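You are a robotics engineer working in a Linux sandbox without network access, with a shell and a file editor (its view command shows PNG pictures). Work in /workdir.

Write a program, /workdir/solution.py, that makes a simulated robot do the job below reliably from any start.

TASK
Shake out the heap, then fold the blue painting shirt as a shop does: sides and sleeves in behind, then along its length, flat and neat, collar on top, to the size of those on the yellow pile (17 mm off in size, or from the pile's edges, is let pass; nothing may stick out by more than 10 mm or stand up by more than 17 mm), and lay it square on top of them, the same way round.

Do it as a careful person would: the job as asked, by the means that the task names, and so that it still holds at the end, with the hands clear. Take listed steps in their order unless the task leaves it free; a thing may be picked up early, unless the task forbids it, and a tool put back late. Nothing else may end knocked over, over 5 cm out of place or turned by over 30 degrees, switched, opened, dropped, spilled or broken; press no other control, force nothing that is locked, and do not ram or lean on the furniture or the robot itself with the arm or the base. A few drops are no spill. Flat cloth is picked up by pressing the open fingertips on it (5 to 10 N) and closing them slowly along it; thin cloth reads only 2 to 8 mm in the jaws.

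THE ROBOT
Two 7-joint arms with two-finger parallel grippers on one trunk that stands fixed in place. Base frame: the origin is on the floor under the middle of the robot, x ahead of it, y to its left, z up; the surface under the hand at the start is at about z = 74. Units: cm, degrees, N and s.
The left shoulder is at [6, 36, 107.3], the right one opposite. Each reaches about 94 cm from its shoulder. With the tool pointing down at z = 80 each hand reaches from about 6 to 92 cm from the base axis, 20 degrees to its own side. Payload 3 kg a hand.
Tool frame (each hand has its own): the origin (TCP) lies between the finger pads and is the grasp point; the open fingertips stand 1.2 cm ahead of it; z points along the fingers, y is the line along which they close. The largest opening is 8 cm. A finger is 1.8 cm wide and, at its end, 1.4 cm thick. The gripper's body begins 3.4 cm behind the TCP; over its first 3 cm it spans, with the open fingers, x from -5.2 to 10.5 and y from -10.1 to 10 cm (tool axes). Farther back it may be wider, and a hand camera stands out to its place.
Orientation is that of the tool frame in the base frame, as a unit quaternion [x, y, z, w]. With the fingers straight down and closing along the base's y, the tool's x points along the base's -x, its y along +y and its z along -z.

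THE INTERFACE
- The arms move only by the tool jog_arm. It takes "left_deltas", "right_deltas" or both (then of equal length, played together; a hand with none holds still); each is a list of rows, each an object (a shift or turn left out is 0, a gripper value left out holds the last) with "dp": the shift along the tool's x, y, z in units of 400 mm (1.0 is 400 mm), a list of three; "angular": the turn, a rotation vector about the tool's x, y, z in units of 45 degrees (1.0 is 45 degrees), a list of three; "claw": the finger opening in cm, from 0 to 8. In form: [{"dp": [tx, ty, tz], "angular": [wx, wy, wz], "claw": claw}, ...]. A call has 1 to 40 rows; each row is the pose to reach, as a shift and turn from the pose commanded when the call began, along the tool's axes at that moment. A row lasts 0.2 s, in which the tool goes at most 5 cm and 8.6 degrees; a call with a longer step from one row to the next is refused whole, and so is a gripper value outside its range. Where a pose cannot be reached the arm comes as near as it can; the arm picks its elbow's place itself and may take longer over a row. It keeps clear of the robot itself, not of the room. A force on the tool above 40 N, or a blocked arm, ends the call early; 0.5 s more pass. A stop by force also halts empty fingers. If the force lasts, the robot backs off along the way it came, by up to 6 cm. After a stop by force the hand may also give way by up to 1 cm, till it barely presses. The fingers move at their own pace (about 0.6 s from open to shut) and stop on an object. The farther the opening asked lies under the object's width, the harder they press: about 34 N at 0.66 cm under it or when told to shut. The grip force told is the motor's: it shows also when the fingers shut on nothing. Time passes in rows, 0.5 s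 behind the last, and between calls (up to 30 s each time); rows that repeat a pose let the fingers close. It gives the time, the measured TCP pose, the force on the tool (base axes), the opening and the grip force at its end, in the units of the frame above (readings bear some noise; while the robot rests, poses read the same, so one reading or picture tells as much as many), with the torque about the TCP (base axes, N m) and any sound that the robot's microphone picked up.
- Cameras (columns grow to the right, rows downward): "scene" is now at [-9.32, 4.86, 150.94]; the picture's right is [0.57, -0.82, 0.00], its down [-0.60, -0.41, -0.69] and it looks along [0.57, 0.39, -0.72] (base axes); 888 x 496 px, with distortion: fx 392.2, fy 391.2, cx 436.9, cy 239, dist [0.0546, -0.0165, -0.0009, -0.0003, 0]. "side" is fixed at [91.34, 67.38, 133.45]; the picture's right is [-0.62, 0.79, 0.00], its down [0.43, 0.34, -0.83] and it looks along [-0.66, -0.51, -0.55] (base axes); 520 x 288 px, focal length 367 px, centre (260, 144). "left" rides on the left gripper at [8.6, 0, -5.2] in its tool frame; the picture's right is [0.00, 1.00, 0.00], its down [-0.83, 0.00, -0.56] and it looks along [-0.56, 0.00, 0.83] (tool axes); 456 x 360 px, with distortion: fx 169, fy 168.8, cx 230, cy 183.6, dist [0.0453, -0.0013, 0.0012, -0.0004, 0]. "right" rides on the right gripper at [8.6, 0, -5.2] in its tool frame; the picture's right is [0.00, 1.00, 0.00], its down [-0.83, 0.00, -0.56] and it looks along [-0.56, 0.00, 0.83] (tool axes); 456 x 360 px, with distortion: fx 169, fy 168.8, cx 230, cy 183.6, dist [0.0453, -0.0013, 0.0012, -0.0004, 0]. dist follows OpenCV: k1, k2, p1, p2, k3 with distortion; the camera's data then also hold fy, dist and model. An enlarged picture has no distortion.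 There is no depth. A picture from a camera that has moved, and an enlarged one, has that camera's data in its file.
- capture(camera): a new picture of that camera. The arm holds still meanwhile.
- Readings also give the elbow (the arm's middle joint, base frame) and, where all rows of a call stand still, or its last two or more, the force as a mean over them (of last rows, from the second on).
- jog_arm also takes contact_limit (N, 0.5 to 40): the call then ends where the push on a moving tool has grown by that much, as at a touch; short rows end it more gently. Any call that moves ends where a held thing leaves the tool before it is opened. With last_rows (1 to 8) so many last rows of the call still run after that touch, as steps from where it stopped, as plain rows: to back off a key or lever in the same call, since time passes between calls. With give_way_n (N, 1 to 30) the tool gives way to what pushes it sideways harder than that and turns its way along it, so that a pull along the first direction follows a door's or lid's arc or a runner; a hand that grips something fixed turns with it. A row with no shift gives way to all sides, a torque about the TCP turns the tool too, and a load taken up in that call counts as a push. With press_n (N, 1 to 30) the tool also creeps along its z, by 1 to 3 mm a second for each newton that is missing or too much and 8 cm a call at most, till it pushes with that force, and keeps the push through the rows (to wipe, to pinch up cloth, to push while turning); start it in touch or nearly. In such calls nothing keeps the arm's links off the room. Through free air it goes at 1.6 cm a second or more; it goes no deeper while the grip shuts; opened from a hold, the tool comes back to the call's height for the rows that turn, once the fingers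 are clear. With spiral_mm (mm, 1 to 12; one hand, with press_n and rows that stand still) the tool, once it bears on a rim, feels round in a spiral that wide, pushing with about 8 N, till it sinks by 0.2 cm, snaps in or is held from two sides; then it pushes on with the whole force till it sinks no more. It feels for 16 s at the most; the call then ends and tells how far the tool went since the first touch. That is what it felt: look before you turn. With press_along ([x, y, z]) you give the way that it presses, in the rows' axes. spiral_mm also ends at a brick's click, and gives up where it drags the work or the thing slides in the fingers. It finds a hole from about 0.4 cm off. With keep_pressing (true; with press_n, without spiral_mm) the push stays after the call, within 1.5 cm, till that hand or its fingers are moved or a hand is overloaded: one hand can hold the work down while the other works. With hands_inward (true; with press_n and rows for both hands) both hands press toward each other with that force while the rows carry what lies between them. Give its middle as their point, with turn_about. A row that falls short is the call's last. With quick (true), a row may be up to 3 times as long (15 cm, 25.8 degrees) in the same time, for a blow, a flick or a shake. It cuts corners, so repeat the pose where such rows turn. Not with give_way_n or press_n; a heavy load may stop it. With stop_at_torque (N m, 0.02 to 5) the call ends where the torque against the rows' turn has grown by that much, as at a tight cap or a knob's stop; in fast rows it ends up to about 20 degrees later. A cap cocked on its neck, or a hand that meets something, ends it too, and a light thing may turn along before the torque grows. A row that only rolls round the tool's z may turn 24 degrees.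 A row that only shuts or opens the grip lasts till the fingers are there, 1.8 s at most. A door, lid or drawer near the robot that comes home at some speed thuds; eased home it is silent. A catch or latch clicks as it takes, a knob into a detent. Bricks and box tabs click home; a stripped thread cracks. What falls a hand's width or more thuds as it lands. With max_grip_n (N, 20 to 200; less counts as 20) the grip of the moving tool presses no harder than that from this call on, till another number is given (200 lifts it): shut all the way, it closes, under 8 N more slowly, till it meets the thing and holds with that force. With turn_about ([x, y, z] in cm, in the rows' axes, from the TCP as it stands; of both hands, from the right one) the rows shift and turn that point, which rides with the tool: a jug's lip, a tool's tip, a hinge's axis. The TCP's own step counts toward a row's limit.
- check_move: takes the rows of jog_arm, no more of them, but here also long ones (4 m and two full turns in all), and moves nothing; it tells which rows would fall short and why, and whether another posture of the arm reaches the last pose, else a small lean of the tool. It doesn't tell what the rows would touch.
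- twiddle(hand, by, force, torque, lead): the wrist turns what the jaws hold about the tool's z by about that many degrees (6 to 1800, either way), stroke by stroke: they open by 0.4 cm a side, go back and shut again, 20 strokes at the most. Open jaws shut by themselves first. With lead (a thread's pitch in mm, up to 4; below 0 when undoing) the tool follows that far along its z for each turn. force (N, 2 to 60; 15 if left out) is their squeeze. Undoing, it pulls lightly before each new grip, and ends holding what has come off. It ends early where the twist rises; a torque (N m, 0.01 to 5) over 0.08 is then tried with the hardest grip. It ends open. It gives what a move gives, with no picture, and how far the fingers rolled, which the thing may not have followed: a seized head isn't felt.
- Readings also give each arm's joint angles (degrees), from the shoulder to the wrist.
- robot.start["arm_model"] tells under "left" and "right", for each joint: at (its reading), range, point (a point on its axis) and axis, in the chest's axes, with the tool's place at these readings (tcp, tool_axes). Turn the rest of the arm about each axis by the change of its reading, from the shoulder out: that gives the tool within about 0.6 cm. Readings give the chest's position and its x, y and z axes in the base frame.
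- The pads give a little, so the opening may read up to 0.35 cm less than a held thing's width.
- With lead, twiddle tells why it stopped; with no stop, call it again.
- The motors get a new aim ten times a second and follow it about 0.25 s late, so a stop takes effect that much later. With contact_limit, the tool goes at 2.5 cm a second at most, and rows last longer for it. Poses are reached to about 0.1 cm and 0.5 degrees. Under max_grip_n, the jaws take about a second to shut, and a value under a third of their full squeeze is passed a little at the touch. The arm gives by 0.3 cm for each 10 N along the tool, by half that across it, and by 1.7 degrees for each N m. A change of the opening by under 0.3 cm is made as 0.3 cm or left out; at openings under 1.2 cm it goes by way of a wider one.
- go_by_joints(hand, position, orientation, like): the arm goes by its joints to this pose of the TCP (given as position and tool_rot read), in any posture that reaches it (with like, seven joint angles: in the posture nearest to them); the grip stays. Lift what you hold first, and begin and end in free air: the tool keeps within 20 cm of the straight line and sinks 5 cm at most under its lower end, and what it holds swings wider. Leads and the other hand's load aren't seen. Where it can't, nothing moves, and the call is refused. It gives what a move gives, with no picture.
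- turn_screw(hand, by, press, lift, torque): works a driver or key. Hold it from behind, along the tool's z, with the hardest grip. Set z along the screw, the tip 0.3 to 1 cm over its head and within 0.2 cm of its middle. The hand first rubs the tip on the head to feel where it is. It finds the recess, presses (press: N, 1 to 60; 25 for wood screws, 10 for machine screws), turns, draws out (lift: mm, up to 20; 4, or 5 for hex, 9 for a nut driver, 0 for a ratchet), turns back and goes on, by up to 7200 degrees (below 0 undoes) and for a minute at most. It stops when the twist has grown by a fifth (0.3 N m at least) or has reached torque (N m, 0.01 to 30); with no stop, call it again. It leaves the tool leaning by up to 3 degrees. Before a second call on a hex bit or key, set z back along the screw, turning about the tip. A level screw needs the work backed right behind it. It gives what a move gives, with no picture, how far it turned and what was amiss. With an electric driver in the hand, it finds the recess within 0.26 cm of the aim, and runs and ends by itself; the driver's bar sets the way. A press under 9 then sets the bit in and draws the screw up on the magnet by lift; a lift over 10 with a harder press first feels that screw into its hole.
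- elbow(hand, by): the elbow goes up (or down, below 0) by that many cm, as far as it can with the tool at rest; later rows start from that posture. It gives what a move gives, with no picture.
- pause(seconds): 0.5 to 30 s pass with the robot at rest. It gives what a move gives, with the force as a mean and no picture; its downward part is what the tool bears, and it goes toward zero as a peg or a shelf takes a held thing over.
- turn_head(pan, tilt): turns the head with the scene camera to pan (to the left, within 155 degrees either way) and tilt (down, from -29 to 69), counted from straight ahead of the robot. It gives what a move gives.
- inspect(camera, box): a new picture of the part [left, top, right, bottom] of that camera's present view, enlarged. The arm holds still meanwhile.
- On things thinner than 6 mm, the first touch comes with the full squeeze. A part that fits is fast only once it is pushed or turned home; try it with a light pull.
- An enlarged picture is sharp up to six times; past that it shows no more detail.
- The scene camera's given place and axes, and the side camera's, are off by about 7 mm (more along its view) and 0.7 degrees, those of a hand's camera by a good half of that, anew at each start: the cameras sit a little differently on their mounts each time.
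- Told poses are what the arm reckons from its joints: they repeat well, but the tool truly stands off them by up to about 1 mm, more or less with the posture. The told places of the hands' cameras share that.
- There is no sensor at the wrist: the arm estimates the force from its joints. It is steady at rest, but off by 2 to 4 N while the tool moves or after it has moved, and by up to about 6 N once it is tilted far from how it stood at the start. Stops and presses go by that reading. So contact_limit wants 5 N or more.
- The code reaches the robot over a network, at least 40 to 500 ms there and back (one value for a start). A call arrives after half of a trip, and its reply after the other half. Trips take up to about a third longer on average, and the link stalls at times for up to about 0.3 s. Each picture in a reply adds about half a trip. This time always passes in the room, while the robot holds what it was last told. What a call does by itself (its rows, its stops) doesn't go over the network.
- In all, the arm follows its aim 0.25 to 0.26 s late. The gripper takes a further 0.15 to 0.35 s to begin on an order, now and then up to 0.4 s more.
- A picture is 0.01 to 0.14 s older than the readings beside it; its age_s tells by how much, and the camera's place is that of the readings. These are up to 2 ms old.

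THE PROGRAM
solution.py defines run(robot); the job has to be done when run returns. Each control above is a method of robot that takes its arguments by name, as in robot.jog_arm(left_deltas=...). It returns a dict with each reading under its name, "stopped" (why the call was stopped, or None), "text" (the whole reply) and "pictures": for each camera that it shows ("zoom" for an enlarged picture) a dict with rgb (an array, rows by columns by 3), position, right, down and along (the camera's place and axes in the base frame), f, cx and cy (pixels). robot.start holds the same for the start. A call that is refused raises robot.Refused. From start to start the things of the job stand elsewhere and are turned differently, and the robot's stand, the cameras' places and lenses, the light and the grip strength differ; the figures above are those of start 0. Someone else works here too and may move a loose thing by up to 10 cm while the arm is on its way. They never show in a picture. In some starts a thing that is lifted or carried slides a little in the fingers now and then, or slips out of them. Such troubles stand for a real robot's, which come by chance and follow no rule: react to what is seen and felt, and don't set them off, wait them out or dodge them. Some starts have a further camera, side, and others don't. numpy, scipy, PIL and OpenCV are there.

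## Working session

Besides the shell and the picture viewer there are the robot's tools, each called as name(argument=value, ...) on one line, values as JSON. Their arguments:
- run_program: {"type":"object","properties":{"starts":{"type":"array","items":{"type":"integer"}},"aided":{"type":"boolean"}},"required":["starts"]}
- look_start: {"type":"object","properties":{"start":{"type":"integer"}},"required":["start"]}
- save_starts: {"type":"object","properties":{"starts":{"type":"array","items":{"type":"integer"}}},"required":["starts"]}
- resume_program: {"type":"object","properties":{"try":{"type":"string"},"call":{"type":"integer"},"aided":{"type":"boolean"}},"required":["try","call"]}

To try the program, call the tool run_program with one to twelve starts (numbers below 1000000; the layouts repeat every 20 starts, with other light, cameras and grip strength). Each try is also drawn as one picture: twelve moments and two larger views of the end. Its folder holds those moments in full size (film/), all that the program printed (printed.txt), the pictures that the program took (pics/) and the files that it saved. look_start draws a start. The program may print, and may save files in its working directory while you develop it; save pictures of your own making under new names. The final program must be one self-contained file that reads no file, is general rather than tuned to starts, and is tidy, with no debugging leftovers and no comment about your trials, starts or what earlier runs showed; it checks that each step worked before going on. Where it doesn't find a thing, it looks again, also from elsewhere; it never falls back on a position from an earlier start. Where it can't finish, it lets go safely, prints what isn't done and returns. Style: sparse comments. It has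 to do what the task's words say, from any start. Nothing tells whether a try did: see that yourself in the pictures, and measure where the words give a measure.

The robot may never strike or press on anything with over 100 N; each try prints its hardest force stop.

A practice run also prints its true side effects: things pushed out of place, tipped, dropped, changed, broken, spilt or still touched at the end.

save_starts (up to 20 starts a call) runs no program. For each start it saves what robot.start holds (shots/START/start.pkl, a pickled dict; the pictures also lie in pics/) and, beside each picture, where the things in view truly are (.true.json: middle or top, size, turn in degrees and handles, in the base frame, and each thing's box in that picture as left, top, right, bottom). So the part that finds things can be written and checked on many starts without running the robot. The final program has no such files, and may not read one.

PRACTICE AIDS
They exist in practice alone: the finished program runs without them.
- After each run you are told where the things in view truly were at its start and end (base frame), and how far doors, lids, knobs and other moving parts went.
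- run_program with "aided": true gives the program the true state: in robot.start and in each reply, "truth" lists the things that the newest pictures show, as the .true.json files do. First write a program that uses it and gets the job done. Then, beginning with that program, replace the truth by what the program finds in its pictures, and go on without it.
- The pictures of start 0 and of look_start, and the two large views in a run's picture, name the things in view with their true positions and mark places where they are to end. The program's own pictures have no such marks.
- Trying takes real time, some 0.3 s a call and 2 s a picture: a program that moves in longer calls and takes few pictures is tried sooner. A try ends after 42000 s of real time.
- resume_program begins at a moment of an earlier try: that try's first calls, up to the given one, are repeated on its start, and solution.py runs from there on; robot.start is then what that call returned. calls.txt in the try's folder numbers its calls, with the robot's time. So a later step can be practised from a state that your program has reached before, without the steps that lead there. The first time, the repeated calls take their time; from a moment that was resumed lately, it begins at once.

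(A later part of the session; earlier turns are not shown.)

run_program(starts=[18,19,3,0], aided=true)

```text
start 18: the program ran to its end; ended at 387 s after 125 calls; force stops 0; side effects: none; picture: runs/028_start18/film.png
truly, at the start (base frame, cm): blue painting shirt middle [56.6, 37.7, 77.0], its own corners (two of the hem, then the upper outer ends) [[63.7, 38.5, 74.2], [58.2, 37.9, 74.1], [53.0, 47.9, 74.1], [62.6, 30.2, 74.1]], the middle of its top edge [48.0, 40.4, 74.4], 20% lying open; folded yellow painting shirt middle [61.0, 8.0, 77.1], turned -101.0 degrees; folded yellow painting shirt middle [62.0, 7.8, 75.0], turned -103.0 degrees; orange paint pan middle [54.0, -19.5, 74.7], turned -89.0 degrees; teal paint pan middle [60.5, -19.5, 74.7], turned -86.0 degrees; brown paint pan middle [67.0, -19.5, 74.7], turned -92.0 degrees; purple paint pan middle [73.5, -19.5, 74.7], turned -89.0 degrees; beige paint pan middle [54.0, -24.7, 74.7], turned -87.0 degrees; pink paint pan middle [60.5, -24.7, 74.7], turned -93.0 degrees; yellow paint pan middle [67.0, -24.7, 74.7], turned -90.0 degrees; green paint pan middle [73.5, -24.7, 74.7], turned -87.0 degrees; blue paint pan middle [54.0, -29.9, 74.7], turned -94.0 degrees; grey paint pan middle [60.5, -29.9, 74.7], turned -91.0 degrees
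truly, at the end (base frame, cm): blue painting shirt middle [45.7, 37.1, 75.7], its own corners (two of the hem, then the upper outer ends) [[47.0, 49.8, 74.2], [45.6, 37.0, 74.4], [45.0, 38.9, 74.9], [54.7, 53.1, 75.1]], the middle of its top edge [57.0, 37.1, 74.8], 34% lying open; grey paint pan middle [60.5, -29.9, 74.7], turned -91.0 degrees; pink paint pan middle [60.5, -24.7, 74.7], turned -93.0 degrees; blue paint pan middle [54.0, -29.9, 74.7], turned -94.0 degrees; beige paint pan middle [54.0, -24.7, 74.7], turned -87.0 degrees; black paint pan middle [67.0, -29.9, 74.7], turned -88.0 degrees; yellow paint pan middle [67.0, -24.7, 74.7], turned -90.0 degrees; teal paint pan middle [60.5, -19.5, 74.7], turned -86.0 degrees; orange paint pan middle [54.0, -19.5, 74.7], turned -89.0 degrees; brown paint pan middle [67.0, -19.5, 74.7], turned -92.0 degrees; red paint pan middle [73.5, -29.9, 74.7], turned -94.0 degrees; green paint pan middle [73.5, -24.7, 74.7], turned -87.0 degrees; purple paint pan middle [73.5, -19.5, 74.7], turned -89.0 degrees; keeper bar middle [54.0, -47.5, 75.3], turned -90.0 degrees; walnut palette block middle [66.5, -47.5, 75.9], turned -90.0 degrees; folded yellow painting shirt middle [61.0, 7.9, 77.1], turned -102.0 degrees
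up/see_result/see_result/look
     truth corners=[[49.2,2.3,78.6],[71.0,-0.9,78.9],[72.5,16.1,77.7],[52.1,18.8,79.1]] own_corners=[[69.4,15.3,78.3],[66.5,4.6,78.8],[63.7,8.2,78.9],[64.4,4.8,79.7]] neck=[72.2,8.6,78.3] top_z=81.4
   beyond [ 0.8  0.9 -0.  -1.9]
Trying again, as the folded shirt does not match the pile.
#113 t=354.9 r=4926 see_shirt/look | l [66.5,41.9,114.4] w7.99 F[0,-3,0] q[58,-25,107] | r [60.0,-28.1,100.0] w7.96 F[0,1,-1] q[-53,8,52] 
  #114 inspect left see_shirt/look
     truth corners=[[49.2,2.3,78.6],[71.0,-0.9,78.9],[72.5,16.1,77.7],[52.1,18.8,79.1]] own_corners=[[69.4,15.3,78.3],[66.5,4.6,78.8],[63.7,8.2,78.9],[64.4,4.8,79.7]] neck=[72.2,8.6,78.3] top_z=81.4
  #115 capture left see_shirt/search
     truth corners=[[49.2,2.3,78.6],[71.0,-0.9,78.9],[72.5,16.1,77.7],[52.1,18.8,79.1]] own_corners=[[69.4,15.3,78.3],[66.5,4.6,78.8],[63.7,8.2,78.9],[64.4,4.8,79.7]] neck=[72.2,8.6,78.3] top_z=81.4
#116 t=358.7 r=4939 see_shirt/look | l [64.4,6.7,114.1] w7.99 F[0,-2,0] q[55,-23,108] | r [60.0,-28.0,99.9] w7.96 F[-1,2,0] q[-53,8,51] 
  #117 inspect left see_shirt/look
     truth corners=[[49.2,2.3,78.6],[71.0,-0.9,78.9],[72.5,16.1,77.7],[52.1,18.8,79.1]] own_corners=[[69.4,15.3,78.3],[66.5,4.6,78.8],[63.7,8.2,78.9],[64.4,4.8,79.7]] neck=[72.2,8.6,78.3] top_z=81.4
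   area 484 spots 8 collar None loose (np.float64(26.1), True, [4.25, 6.75], [75.0, 9.0], -2)
#119 t=362.2 r=4960 trail/descend | l [52.0,4.2,81.1] w3.46 F[-1,-2,0] q[47,-48,39] | r [60.0,-28.0,99.9] w7.96 F[-2,1,-1] q[-53,7,51] 
#120 t=370.2 r=5219 trail/pinch | l [52.1,4.2,80.2] w0.61 F[-1,0,9] q[46,-49,39] | r [60.0,-28.0,100.0] w7.96 F[-2,1,-1] q[-53,7,51] 
#121 t=375.4 r=5325 trail | l [57.3,72.2,130.7] w0.49 F[1,-2,0] q[84,-45,113] | r [60.0,-28.0,99.9] w7.96 F[-1,0,-1] q[-53,7,51] 
#122 t=379.3 r=5393 trail/shake | l [57.3,72.2,130.6] w0.49 F[0,-2,-3] q[81,-43,112] | r [60.0,-28.0,100.0] w7.96 F[-1,2,0] q[-53,7,52] 
#123 t=383.9 r=5490 trail | l [41.4,25.9,77.5] w0.49 F[1,0,1] q[62,-56,47] | r [60.0,-28.0,100.0] w7.96 F[-1,0,-1] q[-53,7,51] 
#124 t=386.0 r=5533 trail/release | l [41.6,25.9,85.4] w4.00 F[-1,-2,0] q[83,-45,55] | r [60.0,-28.0,99.9] w7.96 F[-1,1,-1] q[-53,7,52] 
Not done: the shirt could not be laid out.
#125 t=387.2 r=5536  | l [41.6,25.9,96.1] w7.99 F[2,-3,-1] q[107,-35,70] | r [60.0,-28.0,99.9] w7.96 F[-2,0,-1] q[-53,7,52] 
front 34.39999999999996 err [0.23737441 0.27339242] pile [60.99775244  8.25576208] -10.70282 23.26967843547125 19.351120138079366 78.03

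start 19: the program ran to its end; ended at 248 s after 89 calls; force stops 0; side effects: none; picture: runs/028_start19/film.png
truly, at the start (base frame, cm): blue painting shirt middle [58.4, 40.3, 77.0], its own corners (two of the hem, then the upper outer ends) [[51.3, 39.5, 74.2], [56.8, 40.1, 74.1], [62.0, 30.1, 74.1], [52.4, 47.8, 74.1]], the middle of its top edge [67.0, 37.6, 74.4], 20% lying open; folded yellow painting shirt middle [64.8, 0.6, 77.1], turned -101.0 degrees; folded yellow painting shirt middle [65.8, 0.5, 75.0], turned -104.0 degrees; orange paint pan middle [54.0, -19.5, 74.7], turned -89.0 degrees; teal paint pan middle [60.5, -19.5, 74.7], turned -86.0 degrees; beige paint pan middle [54.0, -24.7, 74.7], turned -87.0 degrees; brown paint pan middle [67.0, -19.5, 74.7], turned -92.0 degrees; pink paint pan middle [60.5, -24.7, 74.7], turned -93.0 degrees
truly, at the end (base frame, cm): blue painting shirt middle [64.1, 1.6, 79.3], its own corners (two of the hem, then the upper outer ends) [[70.7, 3.2, 78.4], [70.7, -2.3, 78.7], [70.0, 5.6, 79.6], [68.6, -3.9, 80.0]], the middle of its top edge [75.7, -0.8, 78.3], 28% lying open; grey paint pan middle [60.5, -29.9, 74.7], turned -91.0 degrees; pink paint pan middle [60.5, -24.7, 74.7], turned -93.0 degrees; blue paint pan middle [54.0, -29.9, 74.7], turned -94.0 degrees; beige paint pan middle [54.0, -24.7, 74.7], turned -87.0 degrees; black paint pan middle [67.0, -29.9, 74.7], turned -88.0 degrees; yellow paint pan middle [67.0, -24.7, 74.7], turned -90.0 degrees; teal paint pan middle [60.5, -19.5, 74.7], turned -86.0 degrees; orange paint pan middle [54.0, -19.5, 74.7], turned -89.0 degrees; brown paint pan middle [67.0, -19.5, 74.7], turned -92.0 degrees; folded yellow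 painting shirt middle [64.8, 0.6, 77.1], turned -101.0 degrees; red paint pan middle [73.5, -29.9, 74.7], turned -94.0 degrees; green paint pan middle [73.5, -24.7, 74.7], turned -87.0 degrees; folded yellow painting shirt middle [65.8, 0.5, 75.0], turned -104.0 degrees; purple paint pan middle [73.5, -19.5, 74.7], turned -89.0 degrees; keeper bar middle [54.0, -47.5, 75.3], turned -90.0 degrees
#74 t=219.1 r=3049 lay_on_pile | l [76.6,2.5,104.5] w0.70 F[1,-2,-2] q[14,8,33] | r [74.7,-5.3,104.6] w0.62 F[1,-1,0] q[15,-14,28] 
  #75 snap scene
#76 t=223.5 r=3221 lay_on_pile | l [56.7,6.6,81.3] w0.70 F[1,-2,-1] q[28,12,-30] | r [55.3,-1.4,81.2] w0.62 F[0,0,2] q[-45,-18,-22] 
  #77 snap scene
#78 t=225.4 r=3266 lay_on_pile | l [52.9,7.4,90.3] w3.00 F[0,0,-1] q[35,12,-23] | r [51.3,-0.7,90.2] w3.00 F[-1,-1,1] q[-58,-17,-14] 
  #79 snap scene
#80 t=231.2 r=3280 square_up/see_result/see_result/look | l [67.7,2.7,102.3] w7.97 F[0,0,0] q[18,-4,97] | r [60.0,-27.9,99.9] w7.99 F[0,-2,-1] q[-28,3,51] 
  #81 inspect left square_up/see_result/see_result/look
     truth corners=[[53.0,-4.7,80.4],[72.9,-9.4,78.6],[75.7,8.8,78.6],[55.0,9.7,81.0]] own_corners=[[69.9,3.1,79.1],[69.5,-2.1,78.6],[69.6,5.4,80.2],[68.3,-4.0,80.5]] neck=[75.0,-0.9,78.3] top_z=82.6
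   beyond [-0.1  0.4  0.3 -0.4]
#82 t=240.5 r=3433 square_up/pat | l [69.5,-5.7,80.6] w2.94 F[0,0,2] q[14,-14,55] | r [60.0,-27.9,100.0] w7.99 F[0,-2,0] q[-28,3,51] 
#83 t=241.3 r=3454 square_up/pat | l [69.6,-5.6,84.0] w2.97 F[1,-1,-3] q[14,-14,58] | r [60.0,-27.9,100.0] w7.99 F[-2,-2,-1] q[-28,3,51] 
#84 t=244.1 r=3462 square_up/see_result/see_result/look | l [67.7,2.5,102.2] w7.99 F[-1,-1,0] q[16,-2,96] | r [60.0,-28.0,100.0] w7.99 F[-1,0,0] q[-28,3,51] 
  #85 inspect left square_up/see_result/see_result/look
     truth corners=[[52.8,-4.8,79.5],[73.6,-9.4,78.6],[76.0,8.9,78.0],[54.9,10.1,80.0]] own_corners=[[70.7,3.2,78.4],[70.7,-2.3,78.7],[70.0,5.6,79.6],[68.6,-3.9,80.0]] neck=[75.7,-0.8,78.3] top_z=81.5
   beyond [ 0.4  0.6  0.4 -0.6]
The folded shirt lies on the pile.
front 34.599999999999966 err [ 0.15961853 -0.07323633] pile [64.7425762   0.76000227] -11.39801 22.985074803054147 19.1597800852336 78.24
#86 t=246.1 r=3468 stereo | l [69.3,-0.0,102.5] w7.99 F[-1,-2,-1] q[14,-3,107] | r [60.0,-28.0,100.0] w7.99 F[-1,-1,1] q[-28,3,51] 
  #87 inspect left stereo
     truth corners=[[52.8,-4.8,79.5],[73.6,-9.4,78.6],[76.0,8.9,78.0],[54.9,10.1,80.0]] own_corners=[[70.7,3.2,78.4],[70.7,-2.3,78.7],[70.0,5.6,79.6],[68.6,-3.9,80.0]] neck=[75.7,-0.8,78.3] top_z=81.5
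#88 t=247.7 r=3473 stereo | l [72.8,6.8,103.1] w7.99 F[-1,-1,0] q[15,-6,101] | r [60.0,-28.1,100.0] w7.99 F[0,0,1] q[-28,3,52] 
  #89 inspect left stereo
     truth corners=[[52.8,-4.8,79.5],[73.6,-9.4,78.6],[76.0,8.9,78.0],[54.9,10.1,80.0]] own_corners=[[70.7,3.2,78.4],[70.7,-2.3,78.7],[70.0,5.6,79.6],[68.6,-3.9,80.0]] neck=[75.7,-0.8,78.3] top_z=81.5

start 3: the program ran to its end; ended at 320 s after 99 calls; force stops 0; side effects: none; picture: runs/028_start3/film.png
truly, at the start (base frame, cm): blue painting shirt middle [58.4, 40.3, 77.0], its own corners (two of the hem, then the upper outer ends) [[51.3, 39.5, 74.2], [56.8, 40.1, 74.1], [62.0, 30.1, 74.1], [52.4, 47.8, 74.1]], the middle of its top edge [67.0, 37.6, 74.4], 20% lying open; folded yellow painting shirt middle [64.2, 7.7, 77.1], turned -92.0 degrees; folded yellow painting shirt middle [65.2, 7.8, 75.0], turned -95.0 degrees; orange paint pan middle [54.0, -19.5, 74.7], turned -89.0 degrees; teal paint pan middle [60.5, -19.5, 74.7], turned -86.0 degrees; brown paint pan middle [67.0, -19.5, 74.7], turned -92.0 degrees; beige paint pan middle [54.0, -24.7, 74.7], turned -87.0 degrees; pink paint pan middle [60.5, -24.7, 74.7], turned -93.0 degrees; purple paint pan middle [73.5, -19.5, 74.7], turned -89.0 degrees; yellow paint pan middle [67.0, -24.7, 74.7], turned -90.0 degrees; green paint pan middle [73.5, -24.7, 74.7], turned -87.0 degrees; blue paint pan middle [54.0, -29.9, 74.7], turned -94.0 degrees; grey paint pan middle [60.5, -29.9, 74.7], turned -91.0 degrees
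truly, at the end (base frame, cm): blue painting shirt middle [63.3, 8.6, 79.5], its own corners (two of the hem, then the upper outer ends) [[69.1, 9.1, 78.4], [70.3, 4.4, 78.5], [68.4, 12.7, 80.0], [69.8, 3.5, 79.6]], the middle of its top edge [75.1, 8.9, 78.3], 27% lying open; grey paint pan middle [60.5, -29.9, 74.7], turned -91.0 degrees; pink paint pan middle [60.5, -24.7, 74.7], turned -93.0 degrees; blue paint pan middle [54.0, -29.9, 74.7], turned -94.0 degrees; beige paint pan middle [54.0, -24.7, 74.7], turned -87.0 degrees; black paint pan middle [67.0, -29.9, 74.7], turned -88.0 degrees; yellow paint pan middle [67.0, -24.7, 74.7], turned -90.0 degrees; teal paint pan middle [60.5, -19.5, 74.7], turned -86.0 degrees; orange paint pan middle [54.0, -19.5, 74.7], turned -89.0 degrees; brown paint pan middle [67.0, -19.5, 74.7], turned -92.0 degrees; folded yellow painting shirt middle [64.2, 7.7, 77.1], turned -92.0 degrees; red paint pan middle [73.5, -29.9, 74.7], turned -94.0 degrees; green paint pan middle [73.5, -24.7, 74.7], turned -87.0 degrees; folded yellow painting shirt middle [65.2, 7.8, 75.0], turned -95.0 degrees; purple paint pan middle [73.5, -19.5, 74.7], turned -89.0 degrees; keeper bar middle [54.0, -47.5, 75.3], turned -90.0 degrees
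71 F[1,2,10] q[11,-8,53] 
#84 t=281.7 r=3781 lay_on_pile | l [75.2,11.9,104.4] w0.78 F[-1,-3,2] q[14,10,27] | r [74.8,2.8,104.2] w0.69 F[2,0,0] q[11,-8,30] 
  #85 snap scene
#86 t=288.4 r=4024 lay_on_pile | l [55.3,12.5,81.2] w0.78 F[1,-1,0] q[55,-138,24] | r [54.9,3.1,81.2] w0.69 F[1,2,0] q[-30,-6,-22] 
  #87 snap scene
#88 t=291.7 r=4127 lay_on_pile | l [51.3,12.7,90.2] w2.98 F[0,-1,3] q[68,-126,15] | r [51.0,3.3,90.2] w2.98 F[1,1,0] q[-42,-1,-15] 
  #89 snap scene
#90 t=298.2 r=4146 square_up/see_result/see_result/look | l [69.5,8.2,102.3] w7.98 F[-2,-1,-1] q[46,-24,99] | r [59.9,-28.0,100.1] w8.00 F[1,0,2] q[-8,0,52] 
  #91 inspect left square_up/see_result/see_result/look
     truth corners=[[52.8,15.1,80.4],[53.1,0.3,79.2],[74.3,0.1,78.9],[74.7,16.3,79.6]] own_corners=[[68.6,9.0,78.7],[69.8,4.3,78.8],[68.0,12.6,80.4],[69.6,3.5,80.6]] neck=[74.5,8.8,78.3] top_z=82.5
   beyond [ 0.1  0.7  0.3 -0.8]
#92 t=308.2 r=4338 square_up/pat | l [69.9,2.1,80.4] w2.96 F[2,-2,2] q[40,-42,56] | r [59.9,-28.0,100.1] w8.00 F[1,0,2] q[-8,0,52] 
#93 t=310.1 r=4364 square_up/pat | l [69.6,2.0,84.0] w2.96 F[0,-1,0] q[41,-40,58] | r [59.9,-28.0,100.1] w8.00 F[1,1,2] q[-8,0,52] 
#94 t=312.4 r=4368 square_up/see_result/see_result/look | l [69.5,8.1,102.4] w8.00 F[1,-2,1] q[46,-24,98] | r [60.0,-28.0,100.0] w8.00 F[1,0,2] q[-8,1,51] 
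  #95 inspect left square_up/see_result/see_result/look
     truth corners=[[52.7,15.3,80.0],[53.2,0.2,78.4],[74.3,0.2,78.6],[74.7,17.6,79.2]] own_corners=[[69.1,9.1,78.4],[70.3,4.4,78.5],[68.4,12.7,80.0],[69.8,3.5,79.6]] neck=[75.1,8.9,78.3] top_z=81.5
   beyond [ 0.3  0.6  0.3 -1. ]
The folded shirt lies on the pile.
front 34.39999999999996 err [-0.46216258  0.83397603] pile [64.01701002  7.6664356 ] -2.1802979 22.947336479657743 19.055591445700742 78.13
#96 t=315.6 r=4375 stereo | l [71.3,3.4,102.6] w8.00 F[0,-2,1] q[40,-28,109] | r [60.0,-28.0,100.0] w8.00 F[1,1,2] q[-8,1,52] 
  #97 inspect left stereo
     truth corners=[[52.7,15.3,80.0],[53.2,0.2,78.4],[74.3,0.2,78.6],[74.7,17.6,79.2]] own_corners=[[69.1,9.1,78.4],[70.3,4.4,78.5],[68.4,12.7,80.0],[69.8,3.5,79.6]] neck=[75.1,8.9,78.3] top_z=81.5
#98 t=318.9 r=4382 stereo | l [72.0,13.5,103.0] w8.00 F[0,-4,-1] q[45,-25,95] | r [60.0,-28.0,100.0] w8.00 F[1,1,2] q[-8,1,51] 
  #99 inspect left stereo
     truth corners=[[52.7,15.3,80.0],[53.2,0.2,78.4],[74.3,0.2,78.6],[74.7,17.6,79.2]] own_corners=[[69.1,9.1,78.4],[70.3,4.4,78.5],[68.4,12.7,80.0],[69.8,3.5,79.6]] neck=[75.1,8.9,78.3] top_z=81.5

start 0: the program ran to its end; ended at 409 s after 122 calls; force stops 0; side effects: none; picture: runs/028_start0/film.png
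truly, at the start (base frame, cm): blue painting shirt middle [56.6, 37.7, 77.0], its own corners (two of the hem, then the upper outer ends) [[63.7, 38.5, 74.2], [58.2, 37.9, 74.1], [53.0, 47.9, 74.1], [62.6, 30.2, 74.1]], the middle of its top edge [48.0, 40.4, 74.4], 20% lying open; folded yellow painting shirt middle [59.2, 10.1, 77.1], turned -67.0 degrees; folded yellow painting shirt middle [60.0, 10.8, 75.0], turned -70.0 degrees; orange paint pan middle [54.0, -19.5, 74.7], turned -89.0 degrees
truly, at the end (base frame, cm): blue painting shirt middle [49.3, 46.3, 74.6], its own corners (two of the hem, then the upper outer ends) [[69.8, 61.7, 74.3], [66.9, 32.0, 74.2], [40.7, 22.1, 74.6], [39.3, 70.0, 76.3]], the middle of its top edge [47.2, 46.4, 74.6], 72% lying open; folded yellow painting shirt middle [59.2, 10.1, 77.1], turned -67.0 degrees; folded yellow painting shirt middle [60.0, 10.8, 75.0], turned -70.0 degrees; orange paint pan middle [54.0, -19.5, 74.7], turned -89.0 degrees; top rail middle [45.0, 95.0, 74.6], turned -90.0 degrees; picture ledge middle [60.5, 87.2, 74.8], turned 0.0 degrees; teal paint pan middle [60.5, -19.5, 74.7], turned -86.0 degrees; beige paint pan middle [54.0, -24.7, 74.7], turned -87.0 degrees; brown paint pan middle [67.0, -19.5, 74.7], turned -92.0 degrees; pink paint pan middle [60.5, -24.7, 74.7], turned -93.0 degrees; blue paint pan middle [54.0, -29.9, 74.7], turned -94.0 degrees; purple paint pan middle [73.5, -19.5, 74.7], turned -89.0 degrees; yellow paint pan middle [67.0, -24.7, 74.7], turned -90.0 degrees; grey paint pan middle [60.5, -29.9, 74.7], turned -91.0 degrees
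7.1 r=4846 trail/descend | l [70.0,57.1,77.1] w3.49 F[0,0,1] q[9,-11,38] | r [59.8,-27.7,100.2] w8.00 F[0,0,-2] q[-29,3,52] 
#106 t=355.4 r=5029 trail/pinch | l [70.0,57.1,75.4] w0.34 F[-2,0,9] q[9,-11,37] | r [59.8,-27.7,100.2] w8.00 F[0,0,-2] q[-29,3,52] 
#107 t=359.1 r=5101 trail | l [57.3,72.0,130.7] w0.32 F[0,-2,-1] q[-1,1,104] | r [59.8,-27.7,100.2] w8.00 F[0,-1,0] q[-29,3,52] 
#108 t=363.6 r=5171 trail/shake | l [57.3,72.0,130.7] w0.34 F[-1,-1,1] q[-3,1,103] | r [59.8,-27.7,100.2] w8.00 F[0,1,-1] q[-29,3,52] 
#109 t=368.5 r=5262 trail | l [41.5,26.2,77.4] w0.34 F[0,-1,0] q[21,-7,29] | r [59.8,-27.8,100.2] w8.00 F[-1,1,0] q[-29,2,52] 
#110 t=370.7 r=5293 trail/release | l [41.6,26.2,85.4] w4.03 F[0,-2,-2] q[26,4,42] | r [59.8,-27.7,100.2] w8.00 F[-1,0,0] q[-29,2,52] 
#111 t=374.3 r=5304 see_shirt/look | l [66.6,42.0,114.2] w8.00 F[-1,0,-1] q[15,-7,103] | r [60.0,-28.2,100.0] w8.00 F[-1,0,1] q[-29,3,52] 
  #112 inspect left see_shirt/look
     truth corners=[[38.9,24.9,74.4],[41.5,24.9,75.4],[55.8,66.1,75.6],[50.1,69.2,74.2]] own_corners=[[48.6,66.2,74.2],[38.3,55.9,74.7],[40.5,25.4,75.9],[53.7,69.5,75.9]] neck=[53.4,45.7,74.4] top_z=78.3
   area 532 spots 0 collar None loose (np.float64(13.2), True, [8.5, 8.5], [55.0, 45.0], -8)
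#114 t=381.0 r=5330 spread/descend | l [51.9,69.9,76.2] w3.51 F[0,-1,1] q[2,-3,24] | r [40.1,25.2,76.3] w3.53 F[0,1,1] q[3,-4,41] 
#115 t=388.8 r=5550 spread/pinch | l [52.0,69.8,75.8] w0.38 F[-2,-5,9] q[3,-3,25] | r [40.2,25.4,75.4] w0.36 F[0,3,9] q[3,-4,40] 
#116 t=394.5 r=5677 spread | l [68.0,63.9,117.7] w0.38 F[0,-2,-1] q[6,-3,86] | r [60.1,18.9,117.8] w0.34 F[-1,2,0] q[-22,16,75] 
#117 t=396.8 r=5720 spread/pull_taut | l [68.6,67.9,117.7] w0.38 F[-2,-5,-2] q[5,-3,90] | r [60.0,18.9,117.7] w0.34 F[-1,4,0] q[-22,16,75] 
#118 t=399.1 r=5767 spread/shake | l [68.7,67.9,117.6] w0.38 F[-2,-4,-2] q[4,-2,90] | r [60.1,18.9,118.0] w0.34 F[0,4,-1] q[-22,16,75] 
  #119 snap scene
#120 t=404.9 r=5871 spread | l [40.3,69.2,77.2] w0.38 F[1,-2,0] q[3,-4,16] | r [39.9,22.7,77.2] w0.32 F[0,0,0] q[-17,27,22] 
#121 t=407.7 r=5907 spread/release | l [40.2,69.3,85.2] w3.97 F[-1,-3,1] q[4,-2,26] | r [39.9,22.7,85.2] w4.01 F[0,2,0] q[-22,24,29] 
Not done: the shirt could not be laid out.
#122 t=409.2 r=5912  | l [40.3,69.2,96.0] w7.98 F[0,-1,-1] q[4,0,43] | r [44.9,10.0,88.0] w8.00 F[0,2,-1] q[-25,26,24] 
front 34.599999999999966 err [-0.03909544  0.09596237] pile [59.1204245  10.19927141] 23.264618 22.897914975835867 19.06362674415055 78.05
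```

```bash
cd /workdir/src; python3 seq.py 'inspect.*(see_shirt|see_result)' 028_start18 028_start0; cp ../dev/v.jpg ../dev/v1.jpg; python3 seq.py 'inspect.*(see_shirt|see_result)' 028_start19 028_start3; for r in 18 0 19 3; do echo == $r; grep -E "area|creases|Trying|Not done|beyond|CHECK" ../runs/028_start$r/printed.txt | cut -c1-200; done
```

```text
== 18
   area 306 spots 6 collar None loose (np.float64(14.8), False, [4.0, 8.0], [47.0, 39.0], -172)
   area 524 spots 4 collar None loose (np.float64(14.8), False, [8.5, 5.25], [51.0, 36.0], -32)
   area 1099 spots 0 collar None loose None
   area 853 spots 0 collar 2.1 loose (np.float64(2.1), True, [7.5, 8.5], [56.0, 29.0], -52)
   area 911 spots 17 collar 1.2 loose (np.float64(1.2), True, [6.5, 8.5], [66.0, 34.0], 0)
   area 937 spots 19 collar 1.5 loose (np.float64(1.5), True, [6.0, 8.5], [65.0, 35.0], -4)
   area 1283 spots 11 collar 4.4 loose (np.float64(4.4), True, [6.25, 8.5], [83.0, 35.0], 0)
   area 1282 spots 13 collar 4.3 loose (np.float64(4.3), True, [6.25, 8.5], [83.0, 35.0], 0)
   beyond [ 0.7  0.9  0.5 -1.9]
   beyond [ 0.8  0.9 -0.  -1.6]
   beyond [ 0.8  0.9 -0.  -1.9]
Trying again, as the folded shirt does not match the pile.
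   area 484 spots 8 collar None loose (np.float64(26.1), True, [4.25, 6.75], [75.0, 9.0], -2)
Not done: the shirt could not be laid out.
== 0
   area 301 spots 6 collar None loose (np.float64(12.2), False, [4.25, 7.5], [48.0, 38.0], -170)
   area 510 spots 0 collar None loose (np.float64(16.9), True, [8.5, 8.5], [55.0, 46.0], -32)
   area 1130 spots 0 collar None loose None
   area 814 spots 1 collar 3.6 loose (np.float64(3.6), True, [6.75, 8.5], [57.0, 32.0], -49)
   area 804 spots 13 collar 1.7 loose (np.float64(1.7), True, [7.0, 8.5], [61.0, 38.0], -1)
   area 858 spots 15 collar 2.0 loose (np.float64(2.0), True, [8.5, 8.5], [62.0, 39.0], -3)
   creases 26
   area 875 spots 13 collar 2.5 loose (np.float64(2.5), False, [8.5, 8.5], [62.0, 38.0], -3)
   area 1212 spots 12 collar 4.9 loose (np.float64(4.9), False, [8.5, 8.5], [83.0, 38.0], -4)
   area 723 spots 1 collar 6.9 loose (np.float64(6.9), False, [3.75, 5.75], [58.0, 61.0], 40)
   area 1037 spots 0 collar 3.7 loose (np.float64(3.7), False, [8.5, 8.5], [61.0, 34.0], -45)
   area 532 spots 0 collar None loose (np.float64(13.2), True, [8.5, 8.5], [55.0, 45.0], -8)
Not done: the shirt could not be laid out.
== 19
   area 298 spots 7 collar None loose (np.float64(15.0), False, [7.25, 7.5], [66.0, 43.0], 28)
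   area 604 spots 12 collar None loose (np.float64(15.6), False, [3.75, 8.5], [39.0, 38.0], -183)
   area 1011 spots 12 collar 1.6 loose (np.float64(1.6), True, [8.5, 8.5], [63.0, 32.0], -41)
   area 1211 spots 13 collar 1.2 loose (np.float64(1.2), True, [8.5, 8.5], [71.0, 33.0], 0)
   area 1427 spots 15 collar 1.4 loose (np.float64(1.4), True, [8.5, 8.5], [82.0, 34.0], 2)
   area 1427 spots 15 collar 1.2 loose (np.float64(1.2), True, [8.5, 8.5], [82.0, 34.0], 3)
   beyond [-0.1  0.4  0.3 -0.4]
   beyond [ 0.4  0.6  0.4 -0.6]
== 3
   area 294 spots 7 collar None loose (np.float64(15.1), False, [7.25, 7.5], [66.0, 43.0], 30)
   area 610 spots 11 collar None loose None
   area 1025 spots 11 collar 2.2 loose (np.float64(2.2), True, [8.5, 8.5], [62.0, 30.0], -44)
   area 1051 spots 13 collar 1.3 loose (np.float64(1.3), True, [8.5, 8.5], [67.0, 34.0], 2)
   area 1082 spots 14 collar 0.9 loose (np.float64(0.9), True, [8.5, 7.75], [67.0, 34.0], -4)
   creases 6
   area 1335 spots 12 collar 1.9 loose (np.float64(1.9), True, [8.5, 8.5], [82.0, 34.0], 0)
   area 1338 spots 11 collar 2.2 loose (np.float64(2.2), True, [8.5, 8.5], [82.0, 34.0], 1)
   beyond [ 0.1  0.7  0.3 -0.8]
   beyond [ 0.3  0.6  0.3 -1. ]
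```

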